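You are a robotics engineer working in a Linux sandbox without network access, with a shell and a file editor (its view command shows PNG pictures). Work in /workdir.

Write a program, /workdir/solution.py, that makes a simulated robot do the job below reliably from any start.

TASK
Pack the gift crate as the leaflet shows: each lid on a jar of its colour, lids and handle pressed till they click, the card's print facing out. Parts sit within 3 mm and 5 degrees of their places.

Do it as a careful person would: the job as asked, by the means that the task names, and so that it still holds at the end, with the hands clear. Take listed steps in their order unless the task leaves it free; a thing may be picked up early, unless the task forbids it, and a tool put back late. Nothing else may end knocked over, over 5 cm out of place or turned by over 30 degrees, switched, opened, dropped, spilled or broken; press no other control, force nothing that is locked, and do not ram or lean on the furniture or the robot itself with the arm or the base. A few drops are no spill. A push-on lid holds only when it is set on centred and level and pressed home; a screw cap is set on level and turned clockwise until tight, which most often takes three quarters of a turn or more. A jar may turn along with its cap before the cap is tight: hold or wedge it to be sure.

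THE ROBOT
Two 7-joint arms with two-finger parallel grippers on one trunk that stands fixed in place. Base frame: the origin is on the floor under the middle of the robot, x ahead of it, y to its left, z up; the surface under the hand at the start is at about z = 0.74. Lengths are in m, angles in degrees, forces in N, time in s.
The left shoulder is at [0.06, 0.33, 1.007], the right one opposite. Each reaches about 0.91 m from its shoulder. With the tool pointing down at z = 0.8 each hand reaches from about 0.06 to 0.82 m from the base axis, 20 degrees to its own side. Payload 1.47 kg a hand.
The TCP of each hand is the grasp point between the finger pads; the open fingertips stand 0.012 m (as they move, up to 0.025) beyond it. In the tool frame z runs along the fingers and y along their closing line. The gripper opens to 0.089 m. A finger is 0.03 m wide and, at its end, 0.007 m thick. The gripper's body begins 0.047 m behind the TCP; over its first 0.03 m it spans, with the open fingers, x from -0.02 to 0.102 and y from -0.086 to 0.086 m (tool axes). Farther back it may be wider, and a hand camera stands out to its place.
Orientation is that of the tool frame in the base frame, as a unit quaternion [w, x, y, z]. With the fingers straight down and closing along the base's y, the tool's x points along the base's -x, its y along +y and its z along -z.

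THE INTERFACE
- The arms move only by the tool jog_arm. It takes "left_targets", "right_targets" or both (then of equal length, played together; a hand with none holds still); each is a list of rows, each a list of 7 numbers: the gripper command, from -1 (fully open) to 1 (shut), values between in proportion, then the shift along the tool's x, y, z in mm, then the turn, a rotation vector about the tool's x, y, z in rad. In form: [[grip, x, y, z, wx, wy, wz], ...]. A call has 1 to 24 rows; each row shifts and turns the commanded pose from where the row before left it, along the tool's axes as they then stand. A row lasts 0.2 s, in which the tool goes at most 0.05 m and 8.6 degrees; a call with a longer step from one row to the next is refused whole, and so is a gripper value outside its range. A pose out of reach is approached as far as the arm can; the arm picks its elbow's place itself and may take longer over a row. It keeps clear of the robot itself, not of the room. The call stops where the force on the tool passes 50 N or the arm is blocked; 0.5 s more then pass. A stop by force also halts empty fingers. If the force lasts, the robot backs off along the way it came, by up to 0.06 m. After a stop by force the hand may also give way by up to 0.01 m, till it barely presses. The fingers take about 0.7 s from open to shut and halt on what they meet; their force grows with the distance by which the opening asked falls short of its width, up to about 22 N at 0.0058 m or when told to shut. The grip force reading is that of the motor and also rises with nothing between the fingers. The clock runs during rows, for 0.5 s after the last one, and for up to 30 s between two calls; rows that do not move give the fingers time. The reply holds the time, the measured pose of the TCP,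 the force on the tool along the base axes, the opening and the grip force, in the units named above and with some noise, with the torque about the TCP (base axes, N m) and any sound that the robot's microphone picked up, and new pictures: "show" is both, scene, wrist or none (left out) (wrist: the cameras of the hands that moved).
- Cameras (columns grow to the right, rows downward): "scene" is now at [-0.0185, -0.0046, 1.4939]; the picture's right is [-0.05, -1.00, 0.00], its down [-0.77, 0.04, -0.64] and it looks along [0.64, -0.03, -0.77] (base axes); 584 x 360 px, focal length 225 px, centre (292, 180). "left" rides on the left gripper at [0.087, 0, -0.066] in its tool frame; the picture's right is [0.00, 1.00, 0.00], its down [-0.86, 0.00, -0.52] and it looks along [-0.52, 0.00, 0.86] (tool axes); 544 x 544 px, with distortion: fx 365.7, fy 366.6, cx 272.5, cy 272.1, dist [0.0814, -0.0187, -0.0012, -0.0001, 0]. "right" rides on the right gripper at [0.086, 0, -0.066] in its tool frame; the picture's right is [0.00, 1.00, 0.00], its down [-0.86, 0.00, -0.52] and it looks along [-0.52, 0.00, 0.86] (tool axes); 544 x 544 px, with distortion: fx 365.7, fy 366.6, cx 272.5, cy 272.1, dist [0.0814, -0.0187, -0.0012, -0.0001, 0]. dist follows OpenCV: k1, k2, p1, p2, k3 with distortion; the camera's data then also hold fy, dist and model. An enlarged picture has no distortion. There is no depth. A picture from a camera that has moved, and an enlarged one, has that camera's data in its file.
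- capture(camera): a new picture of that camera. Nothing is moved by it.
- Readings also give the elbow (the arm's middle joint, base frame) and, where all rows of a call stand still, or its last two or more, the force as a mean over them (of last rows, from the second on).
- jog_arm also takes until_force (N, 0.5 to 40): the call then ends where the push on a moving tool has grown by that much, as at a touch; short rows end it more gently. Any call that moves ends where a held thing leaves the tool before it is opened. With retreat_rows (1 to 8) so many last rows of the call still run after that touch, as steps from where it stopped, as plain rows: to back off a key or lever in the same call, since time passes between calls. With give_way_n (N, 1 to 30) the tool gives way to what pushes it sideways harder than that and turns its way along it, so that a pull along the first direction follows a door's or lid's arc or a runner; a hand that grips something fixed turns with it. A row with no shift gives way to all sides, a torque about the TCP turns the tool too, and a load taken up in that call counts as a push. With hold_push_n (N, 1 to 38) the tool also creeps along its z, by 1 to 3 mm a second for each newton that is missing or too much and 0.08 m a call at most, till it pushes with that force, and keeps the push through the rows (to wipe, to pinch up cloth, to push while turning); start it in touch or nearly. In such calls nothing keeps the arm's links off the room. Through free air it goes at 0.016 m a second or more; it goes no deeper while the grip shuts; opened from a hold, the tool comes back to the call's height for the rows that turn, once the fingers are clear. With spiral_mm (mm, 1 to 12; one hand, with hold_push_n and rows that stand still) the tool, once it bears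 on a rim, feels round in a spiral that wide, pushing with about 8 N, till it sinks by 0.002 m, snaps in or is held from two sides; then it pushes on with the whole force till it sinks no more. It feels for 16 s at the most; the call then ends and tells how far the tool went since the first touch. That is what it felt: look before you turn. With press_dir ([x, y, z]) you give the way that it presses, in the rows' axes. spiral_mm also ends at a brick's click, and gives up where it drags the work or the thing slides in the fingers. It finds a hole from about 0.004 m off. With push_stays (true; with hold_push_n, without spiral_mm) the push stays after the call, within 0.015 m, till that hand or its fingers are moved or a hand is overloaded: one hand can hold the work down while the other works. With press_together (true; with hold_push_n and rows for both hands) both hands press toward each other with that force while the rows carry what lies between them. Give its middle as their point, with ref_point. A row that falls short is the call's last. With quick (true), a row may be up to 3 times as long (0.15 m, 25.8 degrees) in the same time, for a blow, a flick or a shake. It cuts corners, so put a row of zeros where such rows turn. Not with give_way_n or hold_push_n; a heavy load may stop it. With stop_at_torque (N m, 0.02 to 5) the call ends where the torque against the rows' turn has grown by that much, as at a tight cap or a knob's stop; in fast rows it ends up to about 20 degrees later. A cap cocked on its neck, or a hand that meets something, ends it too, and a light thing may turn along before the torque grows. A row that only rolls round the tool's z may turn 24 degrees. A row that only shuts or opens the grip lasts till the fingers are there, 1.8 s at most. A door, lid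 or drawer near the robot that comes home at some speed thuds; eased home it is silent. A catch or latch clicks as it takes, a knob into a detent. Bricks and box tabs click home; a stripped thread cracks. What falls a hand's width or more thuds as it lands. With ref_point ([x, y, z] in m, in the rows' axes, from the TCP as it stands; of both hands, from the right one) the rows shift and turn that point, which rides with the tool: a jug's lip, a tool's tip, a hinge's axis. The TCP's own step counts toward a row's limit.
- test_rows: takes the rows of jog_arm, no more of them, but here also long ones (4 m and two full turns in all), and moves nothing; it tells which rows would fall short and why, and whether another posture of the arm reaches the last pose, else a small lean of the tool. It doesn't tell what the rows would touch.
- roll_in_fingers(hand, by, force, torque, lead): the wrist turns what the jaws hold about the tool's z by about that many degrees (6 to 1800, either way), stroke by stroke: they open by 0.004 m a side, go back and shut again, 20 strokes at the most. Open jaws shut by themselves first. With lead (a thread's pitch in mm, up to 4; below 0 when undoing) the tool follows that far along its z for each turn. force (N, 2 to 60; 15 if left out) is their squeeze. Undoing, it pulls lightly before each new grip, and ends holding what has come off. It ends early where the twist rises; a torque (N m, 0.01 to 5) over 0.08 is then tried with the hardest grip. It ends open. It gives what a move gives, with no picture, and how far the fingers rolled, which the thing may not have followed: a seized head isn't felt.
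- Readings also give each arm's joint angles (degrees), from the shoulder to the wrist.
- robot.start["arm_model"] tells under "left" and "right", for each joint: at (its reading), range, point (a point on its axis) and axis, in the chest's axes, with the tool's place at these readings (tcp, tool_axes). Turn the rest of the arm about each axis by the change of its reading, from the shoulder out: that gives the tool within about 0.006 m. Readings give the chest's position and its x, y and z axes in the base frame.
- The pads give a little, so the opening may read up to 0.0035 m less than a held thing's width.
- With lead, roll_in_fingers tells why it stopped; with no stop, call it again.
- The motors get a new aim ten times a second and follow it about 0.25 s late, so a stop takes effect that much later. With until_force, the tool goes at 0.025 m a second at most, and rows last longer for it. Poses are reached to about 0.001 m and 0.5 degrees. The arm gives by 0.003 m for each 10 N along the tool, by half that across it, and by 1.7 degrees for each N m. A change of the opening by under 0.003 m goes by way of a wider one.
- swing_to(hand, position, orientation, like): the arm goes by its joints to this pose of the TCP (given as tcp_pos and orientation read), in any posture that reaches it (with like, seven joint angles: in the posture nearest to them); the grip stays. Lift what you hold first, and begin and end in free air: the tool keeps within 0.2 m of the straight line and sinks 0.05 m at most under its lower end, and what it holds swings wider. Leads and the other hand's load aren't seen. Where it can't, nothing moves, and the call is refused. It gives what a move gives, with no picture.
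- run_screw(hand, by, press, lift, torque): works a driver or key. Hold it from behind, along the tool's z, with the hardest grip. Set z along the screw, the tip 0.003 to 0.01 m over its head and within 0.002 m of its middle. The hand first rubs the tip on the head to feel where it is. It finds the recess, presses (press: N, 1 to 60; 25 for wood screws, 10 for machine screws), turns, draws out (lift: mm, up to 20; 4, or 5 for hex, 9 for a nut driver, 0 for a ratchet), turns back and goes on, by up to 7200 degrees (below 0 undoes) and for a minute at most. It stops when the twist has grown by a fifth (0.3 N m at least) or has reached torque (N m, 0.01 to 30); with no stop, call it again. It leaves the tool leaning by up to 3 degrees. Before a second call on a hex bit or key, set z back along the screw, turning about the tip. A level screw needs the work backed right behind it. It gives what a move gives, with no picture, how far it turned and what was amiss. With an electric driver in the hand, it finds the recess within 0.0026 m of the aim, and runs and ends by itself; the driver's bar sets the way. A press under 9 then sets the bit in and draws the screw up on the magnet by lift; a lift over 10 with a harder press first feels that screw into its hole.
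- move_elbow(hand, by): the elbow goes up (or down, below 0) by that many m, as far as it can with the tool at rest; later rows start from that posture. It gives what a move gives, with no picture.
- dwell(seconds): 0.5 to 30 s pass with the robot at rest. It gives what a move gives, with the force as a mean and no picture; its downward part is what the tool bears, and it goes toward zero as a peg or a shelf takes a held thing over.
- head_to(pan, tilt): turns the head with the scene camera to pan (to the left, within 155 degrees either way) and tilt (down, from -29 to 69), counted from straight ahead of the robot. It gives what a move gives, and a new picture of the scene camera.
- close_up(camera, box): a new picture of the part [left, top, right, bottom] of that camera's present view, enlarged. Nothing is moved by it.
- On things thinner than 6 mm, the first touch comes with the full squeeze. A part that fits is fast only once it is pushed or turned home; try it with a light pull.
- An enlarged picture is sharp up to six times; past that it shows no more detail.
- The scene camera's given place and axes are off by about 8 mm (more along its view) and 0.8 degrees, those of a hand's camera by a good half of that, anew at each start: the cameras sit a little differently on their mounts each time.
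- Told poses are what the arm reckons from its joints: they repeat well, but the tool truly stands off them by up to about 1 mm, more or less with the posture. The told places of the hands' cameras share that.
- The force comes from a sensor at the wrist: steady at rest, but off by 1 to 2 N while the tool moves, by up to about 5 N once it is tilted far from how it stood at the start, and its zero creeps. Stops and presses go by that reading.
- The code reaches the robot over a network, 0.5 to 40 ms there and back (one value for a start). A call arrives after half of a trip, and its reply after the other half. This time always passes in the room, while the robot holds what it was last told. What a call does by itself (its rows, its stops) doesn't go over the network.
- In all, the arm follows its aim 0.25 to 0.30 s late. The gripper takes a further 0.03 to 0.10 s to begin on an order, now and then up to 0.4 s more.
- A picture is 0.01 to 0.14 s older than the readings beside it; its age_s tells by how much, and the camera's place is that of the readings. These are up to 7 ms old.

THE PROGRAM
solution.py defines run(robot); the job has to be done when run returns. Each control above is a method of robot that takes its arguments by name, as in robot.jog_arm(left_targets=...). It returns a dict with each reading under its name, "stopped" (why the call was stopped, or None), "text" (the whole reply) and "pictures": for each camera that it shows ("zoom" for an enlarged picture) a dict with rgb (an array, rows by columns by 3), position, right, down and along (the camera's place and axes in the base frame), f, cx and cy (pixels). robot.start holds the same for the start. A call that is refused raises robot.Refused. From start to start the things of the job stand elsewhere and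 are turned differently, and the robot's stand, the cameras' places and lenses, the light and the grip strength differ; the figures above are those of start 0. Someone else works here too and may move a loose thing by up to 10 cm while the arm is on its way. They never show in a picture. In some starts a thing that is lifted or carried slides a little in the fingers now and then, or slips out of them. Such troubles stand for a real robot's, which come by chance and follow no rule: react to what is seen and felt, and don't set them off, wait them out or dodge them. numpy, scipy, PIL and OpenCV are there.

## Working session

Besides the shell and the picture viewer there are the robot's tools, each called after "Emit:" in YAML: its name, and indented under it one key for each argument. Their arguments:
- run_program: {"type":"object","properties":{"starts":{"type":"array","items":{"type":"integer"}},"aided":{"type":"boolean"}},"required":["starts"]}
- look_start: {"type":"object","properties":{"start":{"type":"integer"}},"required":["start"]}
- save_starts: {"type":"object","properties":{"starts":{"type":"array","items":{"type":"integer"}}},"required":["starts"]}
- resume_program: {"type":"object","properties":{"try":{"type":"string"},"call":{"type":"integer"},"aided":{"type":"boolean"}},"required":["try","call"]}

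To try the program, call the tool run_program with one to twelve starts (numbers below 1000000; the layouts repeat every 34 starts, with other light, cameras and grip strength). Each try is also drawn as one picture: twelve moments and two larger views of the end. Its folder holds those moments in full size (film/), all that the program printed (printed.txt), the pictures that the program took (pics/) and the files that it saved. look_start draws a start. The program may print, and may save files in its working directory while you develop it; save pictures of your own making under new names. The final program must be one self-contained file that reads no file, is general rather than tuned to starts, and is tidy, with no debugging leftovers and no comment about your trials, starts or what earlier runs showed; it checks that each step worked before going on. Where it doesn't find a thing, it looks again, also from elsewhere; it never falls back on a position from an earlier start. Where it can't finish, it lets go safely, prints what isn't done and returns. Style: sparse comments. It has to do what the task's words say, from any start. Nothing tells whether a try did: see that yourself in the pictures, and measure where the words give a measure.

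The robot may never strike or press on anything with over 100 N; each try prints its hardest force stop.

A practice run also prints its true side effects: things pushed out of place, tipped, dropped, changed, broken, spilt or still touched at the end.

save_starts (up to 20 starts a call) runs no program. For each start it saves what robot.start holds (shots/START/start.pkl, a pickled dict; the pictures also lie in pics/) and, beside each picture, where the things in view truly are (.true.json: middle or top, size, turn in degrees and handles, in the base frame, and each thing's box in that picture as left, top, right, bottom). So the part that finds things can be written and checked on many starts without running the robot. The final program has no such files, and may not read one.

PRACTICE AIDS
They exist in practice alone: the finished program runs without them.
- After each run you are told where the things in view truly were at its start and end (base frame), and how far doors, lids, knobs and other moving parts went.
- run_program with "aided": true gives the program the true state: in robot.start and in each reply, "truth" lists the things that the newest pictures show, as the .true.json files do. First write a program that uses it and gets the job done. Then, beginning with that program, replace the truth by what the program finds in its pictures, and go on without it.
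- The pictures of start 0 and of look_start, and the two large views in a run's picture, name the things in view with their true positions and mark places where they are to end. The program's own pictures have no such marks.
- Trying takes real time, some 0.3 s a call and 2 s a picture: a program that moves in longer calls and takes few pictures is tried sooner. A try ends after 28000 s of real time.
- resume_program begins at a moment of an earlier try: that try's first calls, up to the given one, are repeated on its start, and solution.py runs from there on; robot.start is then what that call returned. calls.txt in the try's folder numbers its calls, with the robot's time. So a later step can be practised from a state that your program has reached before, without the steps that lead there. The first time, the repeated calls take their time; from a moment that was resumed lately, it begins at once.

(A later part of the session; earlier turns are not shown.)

```bash
cd /workdir/dev; cat p0_head.py p1_model.py p2_arm.py
```

```text
"""Packs the gift crate in the leaflet's order: dividers, jars, lids, handle, card."""
import copy
import itertools
from dataclasses import dataclass, replace
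from functools import cache, cached_property

import cv2
import numpy as np
from scipy.spatial.transform import Rotation


# ---------------------------------------------------------------- rigid motions

def frame(position=(0, 0, 0), rotation=None):
    T = np.eye(4)
    T[:3, 3] = position
    if rotation is not None:
        T[:3, :3] = rotation
    return T


def shift(x=0.0, y=0.0, z=0.0):
    return frame((x, y, z))


def turn(axis, degrees):
    c, s = np.cos(np.radians(degrees)), np.sin(np.radians(degrees))
    i, j = {"x": (1, 2), "y": (2, 0), "z": (0, 1)}[axis]
    T = np.eye(4)
    T[i, i], T[i, j], T[j, i], T[j, j] = c, -s, s, c
    return T


def twist(six):
    return frame(six[:3], cv2.Rodrigues(np.array(six[3:6], float))[0])


def inverse(T):
    return frame(-T[:3, :3].T @ T[:3, 3], T[:3, :3].T)


def apply(T, points):
    return np.asarray(points, float) @ T[:3, :3].T + T[:3, 3]


def rotvec(R):
    return Rotation.from_matrix(R[:3, :3]).as_rotvec()


def heading(T):
    return np.degrees(np.arctan2(T[1, 0], T[0, 0]))


def wrap(degrees):
    return (degrees + 180) % 360 - 180


def unit(v):
    return v / np.maximum(np.linalg.norm(v, axis=-1, keepdims=True), 1e-12)


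def apart(A, B):
    """Distance (m) and angle (degrees) between two poses."""
    return np.linalg.norm(A[:3, 3] - B[:3, 3]), np.degrees(np.linalg.norm(rotvec(A[:3, :3].T @ B[:3, :3])))


def span(half, step):
    n = int(round(half / step))
    return np.arange(-n, n + 1) * step


def freedom(shifts, turns):
    """How far a pose may be off: along its axes in mm, about them in degrees."""
    return np.r_[np.broadcast_to(shifts, 3) / 1000, np.radians(np.broadcast_to(turns, 3))]


STANDING = freedom((10, 10, 0.1), (0.02, 0.02, 10))

# ---------------------------------------------------------------- solids

TABLE = 0.74
TRAY_FLOOR = 0.004
DOWN = turn("y", 180)


@dataclass
class Solid:
    """A box, or a cylinder about its own z."""
    pose: np.ndarray
    half: np.ndarray
    round: bool = False

    def at(self, T):
        return Solid(T @ self.pose, self.half, self.round)

    @cached_property
    def bounds(self):
        size = np.abs(self.pose[:3, :3]) @ self.half
        return self.pose[:3, 3] - size, self.pose[:3, 3] + size

    def distance(self, points):
        q = np.abs((points - self.pose[:3, 3]) @ self.pose[:3, :3])
        if self.round:
            q = np.stack([np.hypot(q[..., 0], q[..., 1]), q[..., 2]], -1) - self.half[1:]
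        else:
            q = q - self.half
        return np.linalg.norm(np.maximum(q, 0), axis=-1) + np.minimum(q.max(-1), 0)

    def may_hide(self, eye, points):
        to, rays = self.pose[:3, 3] - eye, unit(points - eye)
        return (to @ to - (rays @ to).max() ** 2) < (np.linalg.norm(self.half) + 0.005) ** 2

    def hides(self, eye, points, grow=0.0):
        back = inverse(self.pose)
        o = apply(back, eye)
        d = apply(back, points) - o
        d = np.where(np.abs(d) < 1e-9, 1e-9, d)
        half = self.half + grow
        a, b = (-half - o) / d, (half - o) / d
        enter, leave = np.minimum(a, b).max(-1), np.maximum(a, b).min(-1)
        if self.round:
            dd = (d[..., :2] ** 2).sum(-1)
            mid = -(d[..., :2] @ o[:2]) / dd
            chord = mid ** 2 - (o[:2] @ o[:2] - half[0] ** 2) / dd
            root = np.sqrt(np.maximum(chord, 0))
            enter, leave = np.maximum(enter, mid - root), np.minimum(leave, mid + root)
        return (enter < leave) & (enter < 1) & (leave > 0)

    def skin(self, spacing):
        axes = [np.linspace(-h, h, int(np.ceil(2 * h / spacing)) + 1) for h in self.half]
        p = np.stack(np.meshgrid(*axes), -1).reshape(-1, 3)
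        p = p[(np.abs(p) > self.half - 1e-9).any(1)]
        if self.round:
            p[:, :2] = unit(p[:, :2]) * np.abs(p[:, :2]).max(1, keepdims=True)
        return apply(self.pose, p)


def block(x, y, z):
    """A box given by its extents in mm; a single number stands for plus and minus that."""
    ends = np.array([(-e, e) if np.isscalar(e) else sorted(e) for e in (x, y, z)]) / 1000
    return Solid(frame(ends.mean(1)), (ends[:, 1] - ends[:, 0]) / 2)


def drum(radius, z):
    return Solid(block(radius, radius, z).pose, block(radius, radius, z).half, True)


def link(a, b, width, thickness):
    """A bar between two points (mm) of the tool's y-z plane."""
    a, b = np.array([0, *a]) / 1000, np.array([0, *b]) / 1000
    pose = frame((a + b) / 2) @ turn("x", np.degrees(np.arctan2(b[2] - a[2], b[1] - a[1])))
    return Solid(pose, np.array([width / 2000, np.linalg.norm(b - a) / 2, thickness / 2000]))


def fingertip(opening):
    """How far the fingertips stand beyond the TCP."""
    return np.sqrt(0.052 ** 2 - (opening / 2 - 0.010) ** 2) - 0.0268


def finger_solids(opening):
    w, tip = opening * 500, fingertip(opening) * 1000
    pivot = (w + 12, tip - 47)
    knuckle = (np.interp(w, (0, 22, 44), (48, 66, 81)), np.interp(w, (0, 22, 44), (-41, -50, -67)))
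    one = [block(15, (w, w + 7), (tip - 40, tip)), block(8, (w + 7, w + 14), (tip - 42, tip - 8)),
           block(14, (w + 2, w + 20), (tip - 54, tip - 40)), link(pivot, (22, -52), 28, 12),
           link(pivot, knuckle, 16, 13), link(knuckle, (45, -82), 16, 14)]
    return one + [s.at(turn("z", 180)) for s in one]


PALM = [block((-24, 30), 54, (-90, -47)), block((-36, 38), 56, (-150, -90)), drum(50, (-200, -150)),
        drum(68, (-310, -190)), block((-56, -30), 16, (-126, -78))]
CAMERA_MOUNT = [block(14, 14, 14).at(shift(0.092, 0, -0.083) @ turn("y", -31)),
                block(30, 7, 7).at(shift(0.060, 0, -0.104) @ turn("y", -31))]


def hand_solids(T, opening):
    return [s.at(T) for s in finger_solids(opening) + PALM + CAMERA_MOUNT]


@cache
def hand_points(*openings):
    fingers = [s.skin(0.005) for opening in openings for s in finger_solids(opening)]
    return np.vstack(fingers + [s.skin(0.014) for s in PALM + CAMERA_MOUNT])


def clearance(points, solids, limit=0.03):
    """Smallest distance from the points to the solids, counted up to limit."""
    points = points[points[:, 2] < max((s.bounds[1][2] for s in solids), default=0) + limit]
    low, high = points.min(0, initial=9) - limit, points.max(0, initial=-9) + limit
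    best = limit
    for s in solids:
        a, b = s.bounds
        if (a < high).all() and (b > low).all():
            near = points[points[:, 2] < b[2] + limit]
            best = min(best, s.distance(near).min(initial=limit))
    return best

# ---------------------------------------------------------------- arms

MAX_OPENING = 0.0888
STRETCH = (0.19, 0.646)
ROLL_LIMIT = 158
TOUCH, LIGHT_TOUCH = 4, 2.5


class Trouble(Exception):
    """A step did not work; it may be tried again."""


class Dropped(Trouble):
    def __init__(self, part):
        super().__init__(f"the {part} slipped out of the fingers")
        self.part = part


def tool_pose(position, yaw, tilt=0.0):
    """Fingers down, turned about the vertical, then tilted about their closing line."""
    return frame(position) @ turn("z", yaw) @ DOWN @ turn("y", tilt)


def yaw_and_swing(T):
    q = Rotation.from_matrix((T @ DOWN)[:3, :3]).as_quat()
    yaw = np.degrees(2 * np.arctan2(q[2], q[3]))
    return yaw, rotvec(turn("z", -yaw) @ T @ DOWN)


def between(A, B, extra_turn=0, step=0.045):
    """Poses from A (left out) to B; whatever is upright in the hand at both ends stays so."""
    (ya, sa), (yb, sb) = yaw_and_swing(A), yaw_and_swing(B)
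    spin = wrap(yb - ya) + extra_turn
    angle = np.hypot(spin, np.degrees(np.linalg.norm(sb - sa)))
    n = int(max(1, np.ceil(apart(A, B)[0] / step - 1e-6), np.ceil(angle / 7.5)))
    return [frame(A[:3, 3] + f * (B[:3, 3] - A[:3, 3])) @ turn("z", ya + f * spin)
            @ twist([0, 0, 0, *(sa + f * (sb - sa))]) @ DOWN for f in np.arange(1, n + 1) / n]


class Arm:
    def __init__(self, robot, side, readings):
        self.robot, self.side, self.readings = robot, side, readings
        self.sign = 1 if side == "left" else -1
        self.shoulder = np.array(readings["chest position"]) + robot.start["arm_model"][side]["point"][0]
        self.rest = tool_pose((0.34, 0.60 * self.sign, 1.03), 130 * self.sign)
        self.camera = None
        self.aim = self.pose
        self.command = -1.0
        self.heard = ""
        self.load = self.grip = None

    @property
    def pose(self):
        w, x, y, z = self.readings[self.side + "_orientation"]
        return frame(self.readings[self.side + "_tcp_pos"], Rotation.from_quat([x, y, z, w]).as_matrix())

    @property
    def opening(self):
        return self.readings[self.side + "_width"]

    @property
    def load_pose(self):
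        return self.pose @ inverse(self.grip.pose)

    @property
    def points(self):
        """The skin of the hand and of its load, in the tool's axes."""
        points = hand_points(round(self.opening, 3))
        return np.vstack([points, apply(inverse(self.grip.pose), self.load.shape.skin)]) if self.load else points

    def posture(self, T):
        """Distance from shoulder to wrist, and the last joint's angle, with the elbow up."""
        x, y, z = (T[:3, 3] - 0.247 * T[:3, 2] - self.shoulder) @ T[:3, :3]
        return np.hypot(z, np.hypot(x, y) - 0.0757), self.sign * np.degrees(np.arctan2(y, x))

    def drawn_in(self, T):
        """The nearest pose at the same height that the arm can stretch to."""
        inward = unit((self.shoulder - T[:3, 3]) * [1, 1, 0])
        for _ in range(6):
            T = frame(inward * max(0, self.posture(T)[0] - STRETCH[1] + 0.001)) @ T
        return T

    def note(self, reply):
        self.readings.update({k: v for k, v in reply.items() if k != "pictures"})
        self.heard += str(reply.get("heard", ""))
        if self.load and (self.opening < 0.5 * self.grip.width or "left the tool" in str(reply.get("stopped"))):
            self.load.pose, self.aim = self.load_pose, self.pose
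            lost, self.load = self.load, None
            raise Dropped(lost)
        return reply

    def follow(self, poses, **options):
        """Runs through the poses; returns why the arm stopped, if it did."""
        poses = [T for A, B in zip([self.aim] + poses, poses) for T in between(A, B, step=0.049)]
        for i in range(0, len(poses), 24):
            rows = []
            for T in poses[i:i + 24]:
                step = inverse(self.aim) @ T
                rows.append([self.command, *(step[:3, 3] * 1000).tolist(), *rotvec(step).tolist()])
                self.aim = T
            reply = self.note(self.robot.jog_arm(**{self.side + "_targets": rows}, **options))
            miss = inverse(self.aim) @ self.pose
            if reply["stopped"] or np.greater(apart(self.aim, self.pose), (0.005, 2.5)).any():
                self.aim = self.pose
                return reply["stopped"] or "fell short"
            self.aim = self.aim @ twist(0.5 * np.r_[miss[:3, 3], rotvec(miss)])
        return None

    def move(self, T, step=0.045, **options):
        return self.follow(between(self.aim, T, step=step), **options)

    def column(self, T, step):
        """Poses straight up or down to T, bent inward only where the arm is too short."""
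        heights = self.aim[2, 3] - T[2, 3]
        base = T if heights > 0 else shift(z=-heights) @ self.aim
        return [self.drawn_in(shift(z=h) @ base) for h in np.linspace(heights, 0, int(abs(heights) / step) + 2)[1:]]

    def lower(self, T, force=TOUCH, step=0.004):
        return self.follow(self.column(T, step), until_force=force)

    def lift(self, height, step=0.01):
        return self.follow(self.column(shift(z=height) @ self.aim, step))

    def move_over(self, T):
        if self.move(self.drawn_in(shift(z=max(0, self.aim[2, 3] - T[2, 3])) @ T)):
            raise Trouble("the hand did not get to its pose")

    def settle(self, T, tolerance=0.0005):
        for _ in range(4):
            if np.less(apart(self.pose, T), (tolerance, 0.4)).all():
                return
            if self.move(T, step=0.02):
                raise Trouble("the hand did not get to its pose")

    def swing(self, T):
        wrist = T[:3, 3] - 0.247 * T[:3, 2] - self.shoulder
        like = [-self.sign * np.degrees(np.arctan2(wrist[1], wrist[0])), 10, 0, 100, 0, 75, self.posture(T)[1]]
        x, y, z, w = Rotation.from_matrix(T[:3, :3]).as_quat().tolist()
        self.note(self.robot.swing_to(hand=self.side, position=T[:3, 3].tolist(), orientation=[w, x, y, z],
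                                      like=[float(a) for a in like]))
        self.aim = self.pose

    def open_to(self, opening):
        before, self.command = self.command, float(np.clip(1 - 2 * opening / MAX_OPENING, -1, 1))
        if self.command != before:
            self.note(self.robot.jog_arm(**{self.side + "_targets": [[self.command, 0, 0, 0, 0, 0, 0]]}))
```

```bash
cd /workdir/dev; cat p3_view.py p4_shape.py p5_fit.py
```

```text
# ---------------------------------------------------------------- pictures

class Camera:
    """mount is its told pose in the tool's axes; error is how it truly sits from there."""

    def __init__(self, name, mount=None):
        self.name, self.mount = name, mount
        self.play = freedom((4, 4, 8), 0.5) if mount is None else freedom((3, 3, 6), 0.35)
        self.error = np.zeros(6)
        self.white = None


def told_pose(picture):
    u, _, v = np.linalg.svd(np.array([picture["right"], picture["down"], picture["along"]]).T)
    return frame(picture["position"], u @ v)


def white_of(rgb):
    """The colour of the table and the wall: the commonest tint among the brighter pixels."""
    pixels = rgb[::4, ::4].reshape(-1, 3) + 1
    pixels = pixels[(pixels.min(1) > np.percentile(pixels.min(1), 60)) & (pixels.max(1) < 250)]
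    tint = pixels / pixels.mean(1, keepdims=True)
    return np.median(tint[np.ptp(tint, axis=1) <= np.median(np.ptp(tint, axis=1)) + 0.1], axis=0)


class View:
    """One picture, with the robot's own parts that may stand in its way."""

    def __init__(self, camera, picture, body=(), tool=None):
        self.camera, self.body, self.tool = camera, list(body), tool
        self.told = told_pose(picture) if tool is None else tool @ camera.mount
        self.focal = float(picture["f"]), float(picture.get("fy", picture["f"]))
        self.centre = float(picture["cx"]), float(picture["cy"])
        self.lens = [float(k) for k in picture.get("dist", np.zeros(5))]
        self.rgb = picture["rgb"].astype(np.float32)
        self.size = np.array(self.rgb.shape[1::-1], np.int32)
        if camera.white is None:
            camera.white = white_of(self.rgb)
        self.smooth = cv2.GaussianBlur(np.sqrt(self.rgb + 8) * 16, (0, 0), 0.7)

    @property
    def pose(self):
        return self.told @ twist(self.camera.error)

    @property
    def eye(self):
        return self.pose[:3, 3]

    def unhidden(self, T):
        """This view without the robot's parts, in other axes."""
        view = copy.copy(self)
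        view.told, view.body = T @ self.told, []
        return view

    def project(self, points):
        back = inverse(self.pose).astype(points.dtype)
        x, y, z = np.moveaxis(points @ back[:3, :3].T + back[:3, 3], -1, 0)
        x, y = (np.clip(a / np.maximum(z, 1e-3), -1.4, 1.4) for a in (x, y))
        (k1, k2, p1, p2), (fx, fy), (cx, cy) = self.lens[:4], self.focal, self.centre
        r2 = x * x + y * y
        scale = 1 + r2 * (k1 + k2 * r2) + 2 * (p2 * x + p1 * y)
        return np.stack([(x * scale + p2 * r2) * fx + cx, (y * scale + p1 * r2) * fy + cy], -1)

    def pixels(self, points):
        uv = np.clip((self.project(points) + 0.5).astype(np.int32), 0, self.size - 1)
        return uv[..., 0], uv[..., 1]

    def pixel_size(self, point):
        return np.linalg.norm(point - self.eye) / self.focal[0]

    def shows(self, points, solids=(), grow=0.001, anywhere=False):
        """Which points the solids leave in sight; with anywhere, the frame and the robot don't count."""
        uv, eye = self.project(points), self.eye
        seen = ((uv > 4) & (uv < self.size - 5)).all(-1) | anywhere
        for group, margin in (([] if anywhere else self.body, 0.002), (solids, grow)):
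            for s in group:
                if seen.any() and s.may_hide(eye, points[seen]):
                    seen[seen] = ~s.hides(eye, points[seen], margin)
        return seen

    @cached_property
    def masks(self):
        balanced = cv2.GaussianBlur(self.rgb, (0, 0), 0.7) / self.camera.white.astype(np.float32)
        hue, saturation, value = np.moveaxis(cv2.cvtColor(balanced, cv2.COLOR_RGB2HSV), 2, 0)
        glare, shade = value > 1.2 * np.median(value), value < 0.6 * np.median(value)

        def within(low, high, least, most=1.0):
            return ((hue - low) % 360 < high - low) & (saturation > least) & (saturation <= most)

        return {"red": within(-20, np.where(shade, 22, 16), np.where(glare, 0.2, 0.45)),
                "green": within(117, 168, np.where(glare, 0.16, 0.3)),
                "yellow": within(40, 66, np.where(glare, 0.25, 0.62)), "blue": within(185, 232, 0.42),
                "wood": within(26, 75, 0.3, 0.7), "sticks": within(14, 48, 0.3), "brown": within(-5, 33, np.where(glare, 0.1, 0.2)),
                "plain": saturation < 0.33}

    def coloured(self, colour, points):
        u, v = self.pixels(points)
        return self.masks[colour][v, u]

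    def normals(self, points, tangents):
        return unit(self.project(points + 1e-4 * tangents) - self.project(points))[:, ::-1] * [1, -1]

    @cached_property
    def edges(self):
        """How much of an edge each pixel is, from 0 to 1, for eight directions."""
        gx, gy = (cv2.Sobel(self.smooth, -1, *d) / 8 for d in ((1, 0), (0, 1)))
        across = np.stack([np.linalg.norm(gx * np.cos(a) + gy * np.sin(a), axis=2)
                           for a in np.arange(8, dtype=np.float32) * np.float32(np.pi / 8)], -1)
        strength = np.maximum(across - np.roll(across, 4, -1), 0)
        return cv2.GaussianBlur(strength / (strength + 5), (0, 0), 0.8)

    def nearest_edges(self, points, tangents, white, reach):
        """For each point of an outline: whether an edge (or a white line) runs near it, its pixel and its normal."""
        uv, n = self.project(points), self.normals(points, tangents)
        steps = span(reach + 2.5, 0.5)
        profile = 0
        for k in (-2, -1, 0, 1, 2):
            at = (uv[:, None] + steps[:, None] * n[:, None] + k * n[:, None, ::-1] * [1, -1]).astype(np.float32)
            profile = profile + cv2.remap(self.smooth, at[..., 0], at[..., 1], cv2.INTER_CUBIC) / 5
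        slope, blue = np.linalg.norm(profile[:, 5:-3] - profile[:, 3:-5], axis=2), profile[..., 2]
        ridge = blue[:, 4:-4] - 0.5 * (blue[:, 8:] + blue[:, :-8]) - 0.25 * np.abs(blue[:, 8:] - blue[:, :-8])
        strength = np.where(white[:, None], ridge, slope)
        a, b, c, steps = strength[:, :-2], strength[:, 1:-1], strength[:, 2:], steps[5:-5]
        peaks = np.where((b >= a) & (b > c), b * np.exp(-0.5 * (steps / reach) ** 2), 0)
        best = np.arange(len(uv)), peaks.argmax(1)
        offset = steps[best[1]] + 0.25 * (a - c)[best] / np.minimum((a - 2 * b + c)[best], -1e-6)
        return peaks[best] > 2.5, uv + offset[:, None] * n, n


# ---------------------------------------------------------------- the things of the job

def polyline(*corners, spacing=4.0, facing=(0, 0, 0)):
    """Rows of point, direction, facing and whiteness along lines between corners given in mm."""
    out = []
    for a, b in zip(np.array(corners[:-1], float), np.array(corners[1:], float)):
        length = np.linalg.norm(b - a)
        at = np.linspace(2, length - 2, int(round(length / spacing))) if length > 8 else length * np.array([0.4, 0.6])
        out += [np.r_[(a + s * (b - a) / length) / 1000, (b - a) / length, facing, 0] for s in at]
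    return np.array(out)


def rectangle(x, y, z, spacing=4.0):
    (x0, x1), (y0, y1) = [(-e, e) if np.isscalar(e) else e for e in (x, y)]
    return polyline((x0, y0, z), (x1, y0, z), (x1, y1, z), (x0, y1, z), (x0, y0, z), spacing=spacing)


def circle(radius, z, facing=0, count=48, white=False):
    """facing: 1 for a line that shows on the side toward the eye, -1 on the other side."""
    a = np.arange(count) * 2 * np.pi / count
    out, along = np.c_[np.cos(a), np.sin(a), 0 * a], np.c_[-np.sin(a), np.cos(a), 0 * a]
    return np.c_[(out * radius + [0, 0, z]) / 1000, along, out * facing + [0, 0, 0.3 * (facing < 0)], 0 * a + white]


def plate(half, thickness, height, bevel=0):
    """The edges of an upright plate."""
    x, y, top = half - bevel, thickness / 2, height - bevel
    lines = [polyline((-x, k * y, height), (x, k * y, height), spacing=5) for k in (1, -1)]
    lines += [polyline((-x, k * y, 0), (x, k * y, 0), spacing=5, facing=(0, k, 0)) for k in (1, -1)]
    lines += [polyline((j * half, k * y, top), (j * half, k * y, bevel), spacing=2.5) for j in (1, -1) for k in (1, -1)]
    return lines + [polyline((j * x, -y, height), (j * x, y, height)) for j in (1, -1)]


def moved(T, lines):
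    return np.c_[apply(T, lines[:, :3]), lines[:, 3:6] @ T[:3, :3].T, lines[:, 6:9] @ T[:3, :3].T, lines[:, 9]]


def facing(lines, eye, least=0.15):
    return lines[~lines[:, 6:9].any(1) | ((unit(eye - lines[:, :3]) * lines[:, 6:9]).sum(1) > least)]


@dataclass(eq=False)
class Shape:
    """Origin in the middle of the underside, x along the length, z up."""
    name: str
    solids: list
    lines: list
    opaque: list = None
    side: tuple = None
    paint: list = None
    bare: list = None

    def at(self, T):
        return [s.at(T) for s in self.solids]

    @cached_property
    def skin(self):
        return np.vstack([s.skin(0.008) for s in self.solids])

    def visible(self, lines, T, view, others):
        lines = facing(np.vstack(lines), apply(inverse(T), view.eye))
        points = apply(T, lines[:, :3])
        own = [s.at(T) for s in self.opaque or self.solids]
        shown = view.shows(points, own, -0.0006, anywhere=True)
        return lines[shown & view.shows(points, others)], shown.sum()

    def outline(self, T, view, others=()):
        """The points, directions and whiteness, in the shape's axes, of the edges that the view can show."""
        lines = list(self.lines)
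        if self.side:
            (radius, low, high), (x, y, _) = self.side, apply(inverse(T), view.eye) * 1000
            for k in (1, -1) if np.hypot(x, y) > 2 * radius else ():
                a = np.arctan2(y, x) + k * np.arccos(radius / np.hypot(x, y))
                lines.append(polyline(*[(radius * np.cos(a), radius * np.sin(a), z) for z in (low, high)], spacing=3))
        lines = self.visible(lines, T, view, others)[0]
        return lines[:, :3], lines[:, 3:6], lines[:, 9] > 0


class Turned:
    """A shape in other axes."""
    side = None

    def __init__(self, shape, pose):
        self.shape, self.pose, self.solids = shape, pose, shape.at(pose)

    def outline(self, T, view, others=()):
        points, tangents, white = self.shape.outline(T @ self.pose, view, others)
        return apply(self.pose, points), tangents @ self.pose[:3, :3].T, white


BOTH = (1, -1)
LEANING = turn("y", -60)

CRATE = Shape(
    "crate",
    [block(100, 68, (0, 7)), block(46, (-77, -68), (0, 25))]
    + [s for k in BOTH for s in (block(100.5, (62 * k, 68.6 * k), (0, 48)), block((93.9 * k, 100.5 * k), 68, (0, 48)),
                                 block((100 * k, 113 * k), 16, (0, 47)))],
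    [rectangle(100.5, 68.6, 48), rectangle(93.9, 62.0, 48)])
TRAY = Shape(
    "tray",
    [block(140, 125, (0, 4))] + [s for k in BOTH for s in (block(140, (119 * k, 125 * k), (0, 12)),
                                                           block((134 * k, 140 * k), 125, (0, 12)))],
    [polyline(*ends, spacing=8) for k in BOTH for ends in (((-128, 125 * k, 11), (128, 125 * k, 11)),
                                                           ((140 * k, -113, 11), (140 * k, 113, 11)))])
LEAFLET = Shape(
    "leaflet",
    [block((0, 297), 210, (-30, 0)).at(LEANING), block((90, 150), 210, (0, 150)), block((45, 150), 210, (0, 75))],
    [moved(LEANING, rectangle((1, 297), 210, 0, spacing=10))])
WALL = Shape("wall", [block((190, 300), 1500, (0, 800))], [])
LONG = Shape("long divider", [block(93, 2, (0, 40))], plate(93, 4, 40, 2))
SHORT = Shape("short divider", [block(61, 2, (0, 40))], plate(61, 4, 40, 2))
CARD = Shape("card", [block(40, 1.5, (0, 56))], plate(40, 3, 56))
HANDLE = Shape(
    "handle",
    [block(109, 9, (107, 119))] + [block((101.5 * k, 109.5 * k), 9, (0, 107)) for k in BOTH],
    [line for k in BOTH for line in (polyline((-108, 8.7 * k, 119), (108, 8.7 * k, 119), facing=(0, -k, 0.3)),
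                                     polyline((-108, 8.7 * k, 107), (108, 8.7 * k, 107), facing=(0, k, 0)),
                                     polyline((108.5 * k, -8, 119), (108.5 * k, 8, 119), spacing=1.5))]
    + [polyline((u * j, 8.9 * k, 102), (u * j, 8.9 * k, 25), spacing=6) for u in (101.5, 109.5) for j in BOTH for k in BOTH])
JAR = Shape(
    "jar", [drum(26, (0, 73)), drum(23.5, (73, 85))],
    [circle(26.3, 47.3, 1, 96, white=True), circle(26.3, 11.4, 1, 32, white=True), circle(26.3, 50, -1, 40)],
    opaque=[drum(26, (8, 49)), drum(20, (49, 80))], side=(26.3, 8, 70),
    paint=[circle(26, z, 1, 36) for z in (16, 26, 42)], bare=[circle(26, 60, 1, 36), circle(29, -3, 1, 36)])
STICKS = [circle(radius, 82, 0, 9) for radius in (5, 11)] + [circle(20, z, 1, 24) for z in (62, 74)]
LID = Shape(
    "lid", [drum(26.5, (0, 12))], [circle(25.5, 12, 1), circle(26.5, 0, 1), circle(26.5, 11, -1, 64)], side=(26.5, 1, 11),
    paint=[circle(radius, 12, 0, radius) for radius in (7, 15, 23)], bare=[circle(33, 12, -1, 36), circle(33, 0, 1, 36)])
PADS = Shape("fingertips", [], [polyline(*ends, spacing=1.5) for k in BOTH for ends in (
    ((12, 44.85 * k, 11.4), (-14, 44.85 * k, 11.4)), ((-15.6, 44.85 * k, 10), (-15.6, 44.85 * k, -17)),
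    ((15, 51.9 * k, 12), (15, 51.9 * k, -4)), ((15, 44.4 * k, 10.3), (15, 52.9 * k, 10.3)))])

COLOURS = ("red", "green", "yellow")
ACROSS = turn("z", -90)
CLIPS = ([(LONG, shift(0.118, 0, 0.006) @ ACROSS), (SHORT, shift(0.081, 0, 0.006) @ ACROSS),
          (SHORT, shift(0.044, 0, 0.006) @ ACROSS)],
         [(HANDLE, shift(0, -0.088, 0.006)), (CARD, shift(0.122, 0.036, 0.006) @ ACROSS)])


@dataclass(eq=False)
class Part:
    shape: Shape
    pose: np.ndarray
    colour: str = ""
    quality: float = 1.0
    blur: float = 0.01
    place: np.ndarray = None
    clipped: bool = False

    def __str__(self):
        return f"{self.colour} {self.shape.name}".strip()

    @property
    def solids(self):
        return self.shape.at(self.pose)

    @property
    def upright(self):
        return self.pose[2, 2] > 0.997

    @property
    def foot(self):
        return apply(self.pose, self.shape.skin)[:, 2].min()


# ---------------------------------------------------------------- fitting shapes to pictures

def search(shape, T, views, others=(), x=0.0, y=0.0, z=0.0, spins=(0.0,), axis="z"):
    """The pose near T whose outline lies best on edges, and how well (0 to 1)."""
    step = 1.5 * min(view.pixel_size(T[:3, 3]) for view in views)
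    shifts = np.stack(np.meshgrid(span(x, step), span(y, step), span(z, 1.5 * step)), -1).reshape(-1, 3)
    moves = (shifts @ T[:3, :3].T).astype(np.float32)[:, None]
    outlines = [shape.outline(T, view, others) for view in views]
    best = 0.0, T
    for spin in spins:
        turned, total, count = T @ turn(axis, spin), 0.0, 0
        for view, (points, tangents, _) in zip(views, outlines):
            every = 1 + len(points) // 80
            points, tangents = apply(turned, points[::every]), tangents[::every] @ turned[:3, :3].T
            if len(points):
                nx, ny = view.normals(points, tangents).T
                way = np.rint(np.arctan2(ny, nx) * 8 / np.pi).astype(int) % 8
                u, v = view.pixels(points.astype(np.float32) + moves)
                total, count = total + view.edges[v, u, way].sum(1), count + len(points)
        if count and total.max() / count > best[0]:
            best = total.max() / count, T @ frame(shifts[total.argmax()]) @ turn(axis, spin)
    return best[1], best[0]


@dataclass
class Matches:
    """Outline points of a shape and the edges found for them in one view."""
    view: View
    points: np.ndarray
    pixels: np.ndarray
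    normals: np.ndarray
    sought: int

    def errors(self, T):
        return ((self.view.project(apply(T, self.points)) - self.pixels) * self.normals).sum(1)


def match(shape, T, view, others, reach):
    points, tangents, white = shape.outline(T, view, others)
    if not len(points):
        return Matches(view, points, np.zeros((0, 2)), np.zeros((0, 2)), 0)
    found, pixels, normals = view.nearest_edges(apply(T, points), tangents @ T[:3, :3].T, white, reach)
    return Matches(view, points[found], pixels[found], normals[found], len(points))


def solve(errors, p, scale=0.6):
    """Least squares that gives little weight to stray edges; the unknowns are counted in their freedoms."""
    for _ in range(6):
        e, unknowns = errors(p), np.eye(len(p))
        J = np.array([errors(p + 1e-4 * d) - e for d in unknowns]) / 1e-4
        weighed = J / (1 + (e / scale) ** 2)
        p = p - np.linalg.solve(weighed @ J.T + unknowns, weighed @ e + p)
    return p


def fit(shape, T, views, others=(), free=STANDING, reaches=(3, 2, 1.5)):
    """The pose refined on the edges, the share of the outline that they bear out, and its number of points."""
    start, p = T, np.zeros(6)
    free = free * [1, 1, 1, 1, 1, not shape.side]
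    for reach in reaches:
        matches = [match(shape, T, view, others, reach) for view in views]
        p = solve(lambda p: np.concatenate([m.errors(start @ twist(free * p)) for m in matches]), p, reach / 3)
        T = start @ twist(free * p)
    sought = sum(m.sought for m in matches)
    return T, sum((np.abs(m.errors(T)) < 1).sum() for m in matches) / max(sought, 1), sought


def sighting(shape, T, view, others=()):
    """The edges of a shape near T in a view whose camera is not yet calibrated."""
    T = fit(shape, T, [view], others, freedom(4, 1))[0]
    m = match(shape, T, view, others, 1.5)
    good = np.abs(m.errors(T)) < 1
    return Matches(view, m.points[good], m.pixels[good], m.normals[good], m.sought)


def adjust(camera, pads, rims=(), crate=np.eye(4), free=STANDING):
    """Sets the camera's error from sightings of the fingertips and of the crate; returns the crate's pose."""
    def errors(p):
        camera.error = camera.play * p[:6]
        return np.concatenate([m.errors(np.eye(4)) for m in pads] + [0.4 * m.errors(crate @ twist(free * p[6:])) for m in rims])

    p = solve(errors, solve(errors, np.r_[camera.error / camera.play, np.zeros(6)], 100), 1)
    errors(p)
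    return crate @ twist(free * p[6:])


def calibrate(camera, views, crate, others=()):
    """Finds how a hand's camera sits, from its open fingertips and the crate's rim; returns the crate's pose."""
    bare = [view.unhidden(inverse(view.tool)) for view in views]
    T, _ = search(PADS, np.eye(4), bare[:3], (), 0.014, 0.011, 0.018)
    pads = [sighting(PADS, T, view) for view in bare]
    adjust(camera, pads)
    rims = [sighting(CRATE, search(CRATE, crate, [view], others, 0.03, 0.03, 0, span(4, 1))[0], view, others) for view in views]
    rims = [m for m in rims if len(m.points) > max(60, 0.5 * m.sought)]
    if len(rims) < 2:
        raise Trouble("the crate does not show in the hand's camera")
    return adjust(camera, pads, rims, crate)
```

```bash
cd /workdir/dev; cat p6_find.py p7_plan.py
```

```text
# ---------------------------------------------------------------- finding things

CELL = 0.004
IN_FINGERS = freedom((4, 0.3, 4), (0.3, 6, 0.1))
LIKELY = {JAR: 0.35, LID: 0.55}
PLAN = np.stack(np.meshgrid(np.arange(0.26, 1.0, CELL), np.arange(-0.76, 0.6, CELL), [TABLE], indexing="ij"), -1)[:, :, 0]


def patches(view, colour, height, half, spins=(0,), count=3, least=0.15):
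    """Poses on the table where a rectangle at that height is best filled with a colour."""
    points = (PLAN + [0, 0, height]).astype(np.float32)
    mask = (view.coloured(colour, points) & view.shows(points)).astype(np.float32)
    offsets = np.stack(np.meshgrid(*[span(np.hypot(*half) + 0.02, CELL)] * 2, indexing="ij"), -1)
    scores = []
    for spin in spins:
        out = (np.abs(offsets @ turn("z", spin)[:2, :2]) - half).max(-1)
        kernel = (out < 0) - 0.5 * ((out > 0.008) & (out < 0.016))
        scores.append(cv2.filter2D(mask, -1, kernel / (out < 0).sum(), borderType=cv2.BORDER_CONSTANT))
    best, which, poses = np.max(scores, 0), np.argmax(scores, 0), []
    while len(poses) < count and best.max() > least:
        at = np.unravel_index(best.argmax(), best.shape)
        poses.append(frame(PLAN[at]) @ turn("z", spins[which[at]]))
        best[np.linalg.norm(PLAN - PLAN[at], axis=2) < 1.5 * min(half)] = 0
    return poses


def locate(shape, T, views, others, reach, spin=0, free=STANDING):
    """Searches round T and refines; returns the pose and the share of its outline that was found."""
    step = np.degrees(1.5 * min(view.pixel_size(T[:3, 3]) for view in views) / max(s.half.max() for s in shape.solids))
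    T = search(shape, T, views, others, reach, reach, 0, span(spin, step))[0]
    T, share, count = fit(shape, T, views, others, free)
    return T, share * min(1, count / 24)


def track(shape, T, views, others, reach=0.004):
    """Like locate, for a thing that has most likely stayed where it was."""
    kept, share, count = fit(shape, T, views, others)
    found = locate(shape, T, views, others, reach, 0 if shape.side else 1)
    return max((kept, share * min(1, count / 24)), found, key=lambda f: f[1] + 0.03 * (f[0] is kept))


def find_in_fingers(shape, grip, tool, view):
    """The tool's pose in the axes of a held part, which may have slid or turned between the pads."""
    pads = shift(z=0.012)
    held, start = Turned(shape, inverse(grip @ pads)), tool @ pads
    guesses = [start] + [search(held, start @ turn("y", tilt), [view], (), *reach)[0]
                         for tilt in (0, 3, -3, 6, -6, 10, -10, 16, -16, 24, -24) for reach in ((0.005, 0, 0.008), (0.018, 0, 0.022))]
    T, share, _ = max((fit(held, T, [view], (), IN_FINGERS) for T in guesses),
                      key=lambda f: f[2] * (f[1] - 0.55) - 0.5 * apart(f[0], start)[1])
    return grip @ pads @ inverse(T) @ tool, share


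def find_fingers(tool, opening, view):
    """Where the other hand's fingertips are, as this camera sees them."""
    y, tip = opening * 500 + 7, fingertip(opening) * 1000
    lines = [polyline((-15, k * y, tip - 14), (-15, k * y, tip), (15, k * y, tip), (15, k * y, tip - 14), spacing=1.5,
                      facing=(0, k, 0)) for k in BOTH]
    shape = Shape("fingertips", [], lines)
    T, share, _ = fit(shape, search(shape, tool, [view], (), 0.005, 0, 0.005)[0], [view], (), freedom((3, 0.1, 3), 0.1))
    return T if share > 0.6 else tool


def paint_score(shape, colour, T, view, others, reach=0.0):
    """The place near T where a jar or lid suits the colours best, how well, and how much of it is in sight."""
    shifts = np.stack(np.meshgrid(span(reach, 0.002), span(reach, 0.002), [0]), -1).reshape(-1, 1, 3)

    def share(lines, name, default):
        lines, total = shape.visible(lines, T, view, others)
        found = view.coloured(name, apply(T, lines[:, :3]) + shifts).mean(1) if len(lines) > 3 else default
        return found + np.zeros(len(shifts)), len(lines) / max(total, 12)

    score, in_sight = share(shape.paint, colour, 0)
    score -= 0.7 * share(shape.bare, colour, 0)[0]
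    if shape is JAR:
        score *= np.minimum(1, 0.5 + share(STICKS, "sticks", 0.3)[0])
    near = score >= score.max() - 0.02
    return frame(shifts[near].mean(0)[0]) @ T, score.max(), in_sight


def judge(shape, colour, T, view, others, ground):
    """The jar or lid that may stand near T; its quality is 0 where the view cannot tell."""
    for reach in (0.02, 0.006):
        T, score, _ = paint_score(shape, colour, ground(T), view, others, reach)
        if score < 0.25:
            return Part(shape, T, colour, 0)
    T, share = locate(shape, ground(T), [view], others, 0.006)
    _, score, in_sight = paint_score(shape, colour, T, view, others)
    sunk = clearance(apply(T, circle(20, 18 if shape is JAR else 11, 0, 12)[:, :3]), others) < 0
    quality = 0 if sunk or in_sight < 0.25 else score * share * min(1, 0.6 + in_sight)
    return Part(shape, frame(T[:3, 3]), colour, quality, view.pixel_size(T[:3, 3]) / max(in_sight, 0.1))


def gap(a, b):
    return np.linalg.norm((a.pose - b.pose)[:2, 3])


def spot(view, others, ground):
    """The jars and lids that a view shows whole, the surest first."""
    guesses = []
    for colour in COLOURS:
        for T in patches(view, colour, 0.012, (0.02, 0.02), count=14, least=0.1):
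            toward = unit((view.eye - T[:3, 3]) * [1, 1, 0])
            slope = np.linalg.norm((view.eye - T[:3, 3])[:2]) / (view.eye[2] - TABLE)
            guesses += [(LID, colour, T), (JAR, colour, frame(toward * (0.017 * slope - 0.02)) @ T)]
    found = []
    for part, guess in sorted(((judge(*g, view, others, ground), g) for g in guesses), key=lambda j: -j[0].quality):
        if part.quality > 0 and all(gap(part, p) > 0.045 for p in found):
            nearby = [s for p in found for s in p.solids if gap(part, p) < 0.2]
            part = judge(*guess, view, others + nearby, ground) if nearby else part
            if part.quality > LIKELY[part.shape]:
                found.append(part)
    room = np.vstack([circle(22, z, 0, 12) for z in (10, 75)])[:, :3]
    return [p for p in found if view.shows(apply(p.pose, room)).mean() > 0.85]


def holder_contrast(crate, views):
    """How the card holder's spot stands out from the same line beside it; middling where it is hidden."""
    def colour(view, y, z, *ends):
        points = apply(crate, np.vstack([polyline((a, y, z), (b, y, z), spacing=2) for a, b in ends])[:, :3])
        u, v = view.pixels(points[view.shows(points, CRATE.at(crate)[2:], 0)])
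        return np.log(np.median(view.rgb[v, u], axis=0) + 4) if len(u) > 7 else np.full(3, np.nan)

    contrasts = [np.linalg.norm(colour(view, *line, (54, 70), (-70, -54)) - colour(view, *line, (-40, 40)))
                 for view in views for line in ((-71, 25), (-75, 25), (-77, 20))]
    return np.nanmean([0.35] + contrasts)


def brownness(shape, T, view):
    """How much of the top edge of a wooden part shows its colour."""
    top = shape.solids[0]
    points = apply(T @ top.pose, np.linspace([-0.9, 0, 1], [0.9, 0, 1], 40) * top.half)
    points = points[view.shows(points)]
    return (view.coloured("brown", points) | view.coloured("wood", points)).mean() if len(points) > 4 else 0


# ---------------------------------------------------------------- ways to hold the parts

@dataclass(eq=False)
class Grip:
    """The tool's pose in a part's axes, the width between the pads, and how much the grip is disliked."""
    pose: np.ndarray
    width: float
    cost: float = 0.0
    gentle: bool = False

    @property
    def approach(self):
        return self.width + 0.016

    @property
    def release(self):
        return self.width + (0.009 if self.width > 0.01 else 0.007)

    def at(self, T):
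        return replace(self, pose=T @ self.pose)


@dataclass
class Handling:
    grips: list
    rescue: list        # grips for a part that has fallen over
    spins: tuple        # turns about its upright that leave the part the same
    rise_out: float     # straight lift out of its spot
    rise_in: float      # straight descent into its place
    entry: float        # height over its place at which it first meets it
    caught: float       # height under which it has surely gone in
    touch: float = LIGHT_TOUCH
    press: tuple = ()
    clicks: bool = False
    leans: tuple = (0,)


def grip_at(point, inset, width, tilt, yaw=0):
    """The tool's pose with the point (mm) between the pads, inset mm behind their tips."""
    return tool_pose(np.divide(point, 1000), yaw, tilt) @ shift(z=inset / 1000 - fingertip(width))


def low_grip(x, height, width, tilt, yaw=0):
    """The tool's pose with the pads' lowest corner at that height."""
    slant = np.radians(abs(tilt))
    from_corner = min(15, 2.5 / max(np.sin(slant), 0.01))
    pose = grip_at((x, 0, height + from_corner * np.sin(slant)), 0, width, tilt, yaw)
    return pose @ shift(x=np.sign(tilt) * (15 - from_corner) / 1000)


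def edge_grips(height, width, offsets, yaws=(0,)):
    return [Grip(grip_at((k * offset, 0, height), 0, width, tilt, yaw), width, (tilt / 14) ** 2 + cost)
            for offset, cost in offsets for k in BOTH[:1 + (offset > 0)] for tilt in span(30, 10) for yaw in yaws]


def flat_grips(shape, offsets, gentle=False):
    """Grips from edge to edge on a plate or bar that lies on its side."""
    body, grips = shape.solids[0], []
    for face, yaw, offset, tilt in itertools.product(BOTH, (0, 180), offsets, (0, 8, -8, 16, -16)):
        lying = body.pose @ turn("x", 90 * face) @ shift(z=-body.half[1])
        pose = lying @ low_grip(offset, max(0.5, 1000 * body.half[1] - 5), 2 * body.half[2], tilt, yaw)
        grips.append(Grip(pose, 2 * body.half[2], DETOUR + (tilt / 8) ** 2, gentle))
    return grips


def jar_grips(height, tilts):
    return [Grip(grip_at((0, 0, height), 11, 0.0515, tilt), 0.0515, (tilt / 10) ** 2) for tilt in tilts]


def lid_grips(tilts, cost=0):
    return [Grip(low_grip(0, 1.7, 0.0525, tilt), 0.0525, cost + (tilt / 8) ** 2) for tilt in tilts]


DETOUR = 9
HALF_TURNS, ANY_SPIN = (0, 180), tuple(np.arange(0, 360, 7.5))
TILTS = (0, 7, -7, 14, -14, 21, -21, 28, -28, 35, -35, 42, -42, 49, -49)
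LEANS = (0, 3.5, -3.5, 7, -7)
FEELERS = ((0, 0), (0, 0), (1.5, 0), (-1.5, 0), (0, 1.5), (0, -1.5), (3, 0), (-3, 0))
UPSIDE_DOWN = shift(z=0.012) @ turn("x", 180)
HANDLING = {
    LONG: Handling(edge_grips(24, 0.004, ((12, 0), (55, 2))), flat_grips(LONG, (0, 52, -52)), HALF_TURNS,
                   rise_out=0.02, rise_in=0.05, entry=0.041, caught=0.025, touch=4, press=(7,), leans=LEANS),
    SHORT: Handling(edge_grips(24, 0.004, ((26, 0), (38, 1))), flat_grips(SHORT, (22, -22, 40, -40)), HALF_TURNS,
                    rise_out=0.02, rise_in=0.05, entry=0.041, caught=0.018, touch=4, press=(7,), leans=LEANS),
    CARD: Handling(edge_grips(48, 0.003, ((0, 0), (32, 0.5)), HALF_TURNS), flat_grips(CARD, (20, -20), True), (0,),
                   rise_out=0.02, rise_in=0.06, entry=0.036, caught=0.005, leans=LEANS),
    HANDLE: Handling(edge_grips(100, 0.018, ((0, 0), (55, 3))), flat_grips(HANDLE, (0, 50, -50)), HALF_TURNS,
                     rise_out=0.03, rise_in=0.06, entry=0.032, caught=0.022, touch=8, press=(12, 20, 28), clicks=True),
    JAR: Handling(jar_grips(61, TILTS), jar_grips(50, (45, -45, 55, -55, 65, -65)), ANY_SPIN,
                  rise_out=0.04, rise_in=0.095, entry=0.041, caught=0.012),
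    LID: Handling(lid_grips(TILTS), [grip.at(UPSIDE_DOWN) for grip in lid_grips(TILTS[:9], DETOUR)], ANY_SPIN,
                  rise_out=0.012, rise_in=0.03, entry=0.009, caught=0.005, press=(8, 12), clicks=True)}


# ---------------------------------------------------------------- planning

NO_WAY = np.inf, None
CRUISE = TABLE + 0.12
MEETING = shift(0.44, 0, 1.02)


@dataclass
class Pick:
    arm: Arm
    grip: Grip
    pose: np.ndarray


def slant(T):
    """The fingers' angle from straight down."""
    return np.degrees(np.arccos(np.clip(-T[2, 2], -1, 1)))


def strain(arm, T, rise=0.0, spare=0.005):
    """How near a pose, and the way straight up from it, come to the arm's limits."""
    stretch, roll = arm.posture(T)
    stretch = max(stretch, arm.posture(shift(z=rise) @ T)[0])
    if not (STRETCH[0] < stretch < STRETCH[1] - spare and abs(roll) < ROLL_LIMIT - 2000 * spare):
        return np.inf
    return max(0, stretch - 0.615) / 0.015 + (roll / 130) ** 4 + abs(roll - arm.posture(arm.aim)[1]) / 300


def easiest(arm, poses, rise, points, solids, spare=0.005):
    """Of tool poses with their costs, the one that is best in reach and has the clearest way down to it."""
    best = NO_WAY
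    for cost, T in sorted(((cost + strain(arm, T, rise, spare), T) for cost, T in poses), key=lambda option: option[0]):
        room = 0.012
        for lift in np.arange(0, 0.13, 0.02):
            if room < 0.0015 or cost + 0.012 / room - 1 >= best[0]:
                break
            room = clearance(apply(arm.drawn_in(shift(z=lift) @ T), points), solids, room)
        else:
            if room >= 0.0015:
                best = min(best, (cost + 0.012 / room - 1, T), key=lambda option: option[0])
    return best


def above(solids, part):
    """The solids that stand higher than a part's underside and near it."""
    near = np.array([*part.pose[:2, 3], part.foot]) + [[-0.35, -0.35, 0.001], [0.35, 0.35, 1]]
    return [s for s in solids if (s.bounds[1] > near[0]).all() and (s.bounds[0] < near[1]).all()]


def taking(arm, part, grip, solids):
    way, pivot = HANDLING[part.shape], shift(z=grip.pose[2, 3] - 0.018)
    poses = [(abs(lean) / 2, part.pose @ turn("z", spin) @ pivot @ turn("x", lean) @ inverse(pivot) @ grip.pose)
             for spin in way.spins for lean in (way.leans if part.upright else (0,))]
    points = hand_points(grip.approach if part.place is None else grip.release, grip.width)
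    if not part.upright:
        poses = [(cost + (slant(T) / 10) ** 2 + (T[2, 1] / 0.15) ** 2, T) for cost, T in poses
                 if slant(T) < 55 and apply(T, points)[:, 2].min() > part.foot - 0.0005]
    return easiest(arm, poses, way.rise_out, points, above(solids, part))


def putting(arm, shape, pose, grip, solids, spare=0.005):
    way = HANDLING[shape]
    poses = [(0, pose @ turn("z", spin) @ grip.pose) for spin in way.spins if slant(pose @ grip.pose) < 70]
    points = hand_points(grip.release, grip.width)
    return easiest(arm, poses, way.rise_in, points, above(solids, Part(shape, pose)), spare)


def endings_of(arm, shape, goal, solids):
    """The cost of setting a part on its place with each of its grips."""
    return {grip: grip.cost + putting(arm, shape, goal, grip, solids)[0] for grip in HANDLING[shape].grips if grip.cost < DETOUR}


def meeting(giver, taker, given, taken):
    """Cost and pose of a part between the hands, such that each wrist is on its own side."""
    wrists = [apply(grip.pose, (0, 0, -0.247)) for grip in (given, taken)]
    y = unit(wrists[0] - wrists[1]) * giver.sign
    x = unit(np.cross(y, given.pose[:3, 1] if abs(y @ given.pose[:3, 1]) < 0.5 else given.pose[:3, 0]))
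    axes = frame((given.pose[:3, 3] + taken.pose[:3, 3]) / 2, np.c_[x, y, np.cross(x, y)])
    options = [NO_WAY]
    for pose in (MEETING @ turn("y", angle) @ inverse(axes) for angle in range(0, 360, 15)):
        hands = [(giver, pose @ given.pose), (taker, pose @ taken.pose)]
        if all(slant(T) < 100 for _, T in hands):
            options.append((sum(strain(arm, T) + (slant(T) / 90) ** 2 + abs(T[0, 2] - 0.2) for arm, T in hands), pose))
    return min(options, key=lambda option: option[0])


def handover(giver, taker, shape, grip, endings):
    """Cost, the part's pose and the taker's grip for passing a part from hand to hand."""
    way, best = HANDLING[shape], NO_WAY
    hand = hand_solids(grip.pose, grip.approach) + hand_solids(grip.pose, grip.width)
    for other, cost in sorted(((g, min(cost, g.cost + 3 * DETOUR)) for g, cost in endings.items()), key=lambda e: e[1]):
        for taken in (other.at(turn("z", spin)) for spin in way.spins if spin % 90 == 0 and cost < best[0]):
            points = apply(taken.pose, hand_points(taken.approach, taken.width))
            room = min(clearance(points, hand), clearance(points[np.linalg.norm(points, axis=1) > 0.17], hand, 0.09) / 3)
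            if room > 0.006 and cost + 0.03 / room < best[0]:
                effort, pose = meeting(giver, taker, grip, taken)
                best = min(best, (cost + 0.03 / room + effort, (pose, taken)), key=lambda option: option[0])
    return best


def can_stop_over(shape, grip):
    return bool(shape.side) and slant(grip.pose) < 70


def plan_pick(arms, part, goal, solids):
    """The way to take a part that gets it to the goal most easily, with its cost."""
    way, best = HANDLING[part.shape], NO_WAY
    endings = {arm: endings_of(arm, part.shape, goal, solids) for arm in arms}
    last = min(cost for arm in arms for cost in endings[arm].values())
    for direct in (True, False):
        for (arm, other), grip in itertools.product((arms, arms[::-1]), way.grips + way.rescue * (not part.upright)):
            rest = endings[arm].get(grip, np.inf) if direct else grip.cost + DETOUR + last
            if rest < best[0]:
                cost, T = taking(arm, part, grip, solids)
                if not direct and not can_stop_over(part.shape, grip) and cost + rest < best[0]:
                    rest += handover(arm, other, part.shape, grip, endings[other])[0] - last
                if cost + rest < best[0]:
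                    best = cost + rest, Pick(arm, grip, T)
    return best


def free_spots(arm, toward, solids):
    """Poses on the table where the load can be put down, with their costs; roomy ones on the way come first."""
    shape = arm.load.shape
    spots = np.stack(np.meshgrid(np.arange(0.32, 0.66, 0.02), np.arange(-0.44, 0.38, 0.02), [TABLE]), -1).reshape(-1, 3)
    ends = span(shape.solids[0].half[0] - 0.02, 0.02)[:, None, None] * [1, 0, 0] + [0, 0, 0.01]
    room = np.min([s.distance(spots + ends).min(0) for s in solids], axis=0)
    merit = np.minimum(room, 0.09) - 0.1 * np.linalg.norm(spots - (toward[:3, 3] + arm.shoulder) / 2, axis=1)
    for i in [i for i in np.argsort(-merit) if room[i] > 0.045][:120:4]:
        cost = putting(arm, shape, frame(spots[i]), arm.grip, solids)[0]
        if cost < 2 * DETOUR:
            yield cost, frame(spots[i])


def plan_stopover(arms, arm, goal, solids):
    """A free spot from where the load goes most easily to the goal."""
    best = NO_WAY
    for cost, T in free_spots(arm, goal, solids):
        if cost < best[0]:
            cost += plan_pick(arms, Part(arm.load.shape, T), goal, solids)[0]
            best = min(best, (cost, T), key=lambda option: option[0])
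        if best[0] < DETOUR:
            break
    if best[1] is None:
        raise Trouble(f"there is no room to put the {arm.load} down")
    return best[1]


def hover(arm, T, solids):
    """The lowest pose over T from which the hand can travel."""
    points = arm.points
    for lift in max(0, CRUISE - apply(T, points)[:, 2].min()) + np.arange(0, 0.25, 0.015):
        pose = arm.drawn_in(shift(z=lift) @ T)
        if clearance(apply(pose, points), solids) > 0.02:
            return pose
    raise Trouble("there is no room for the hand")


def route(arm, goal, solids):
    """Poses up, across and down to the goal; the wrist turns the way round that its last joint allows."""
    def across(a, b, extra, step):
        return [arm.drawn_in(T) for T in between(a, b, extra, step)]

    def jump(extra):
        return np.abs(np.diff([arm.posture(T)[1] for T in [arm.aim] + across(arm.aim, goal, extra, 0.045)])).max()

    extra, points = min((0, 360, -360), key=lambda extra: (jump(extra) > 90, abs(extra))), arm.points
    for floor in min(arm.aim[2, 3], goal[2, 3]) + np.arange(0, 0.3, 0.02):
        a, b = (arm.drawn_in(shift(z=max(0, floor - T[2, 3])) @ T) for T in (arm.aim, goal))
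        if all(clearance(apply(T, points), solids, 0.02) > 0.018 for T in across(a, b, extra, 0.015)[1:]):
            return between(arm.aim, a) + across(a, b, extra, 0.045) + between(b, goal)
    raise Trouble("there is no free way for the hand")


def gaze(arm, target, yaw, tilt, distance):
    """The tool's pose with its camera aimed at the target."""
    mount = arm.camera.mount
    return tool_pose(target, yaw, tilt) @ frame(rotation=mount[:3, :3]) @ shift(z=-distance) @ inverse(mount)


def viewpoint(arm, target, roll, distance, solids):
    """A tool pose from which the hand's camera looks at the target; with roll 0 it is on the far side."""
    x, y, _ = target - arm.shoulder
    yaw = np.degrees(np.arctan2(y, x)) + arm.sign * (180 - roll)
    poses = [hover(arm, gaze(arm, target, yaw, tilt, distance), solids) for tilt in (0, 10, -10, 20, -20, 30, -30, 40, 50, 60)]

    def squint(T):
        x, y, z = apply(inverse(T @ arm.camera.mount), target)
        return max(np.hypot(x, y) / z, 0.1) + (abs(arm.posture(T)[1]) > ROLL_LIMIT - 10)

    return min(poses, key=squint)
```

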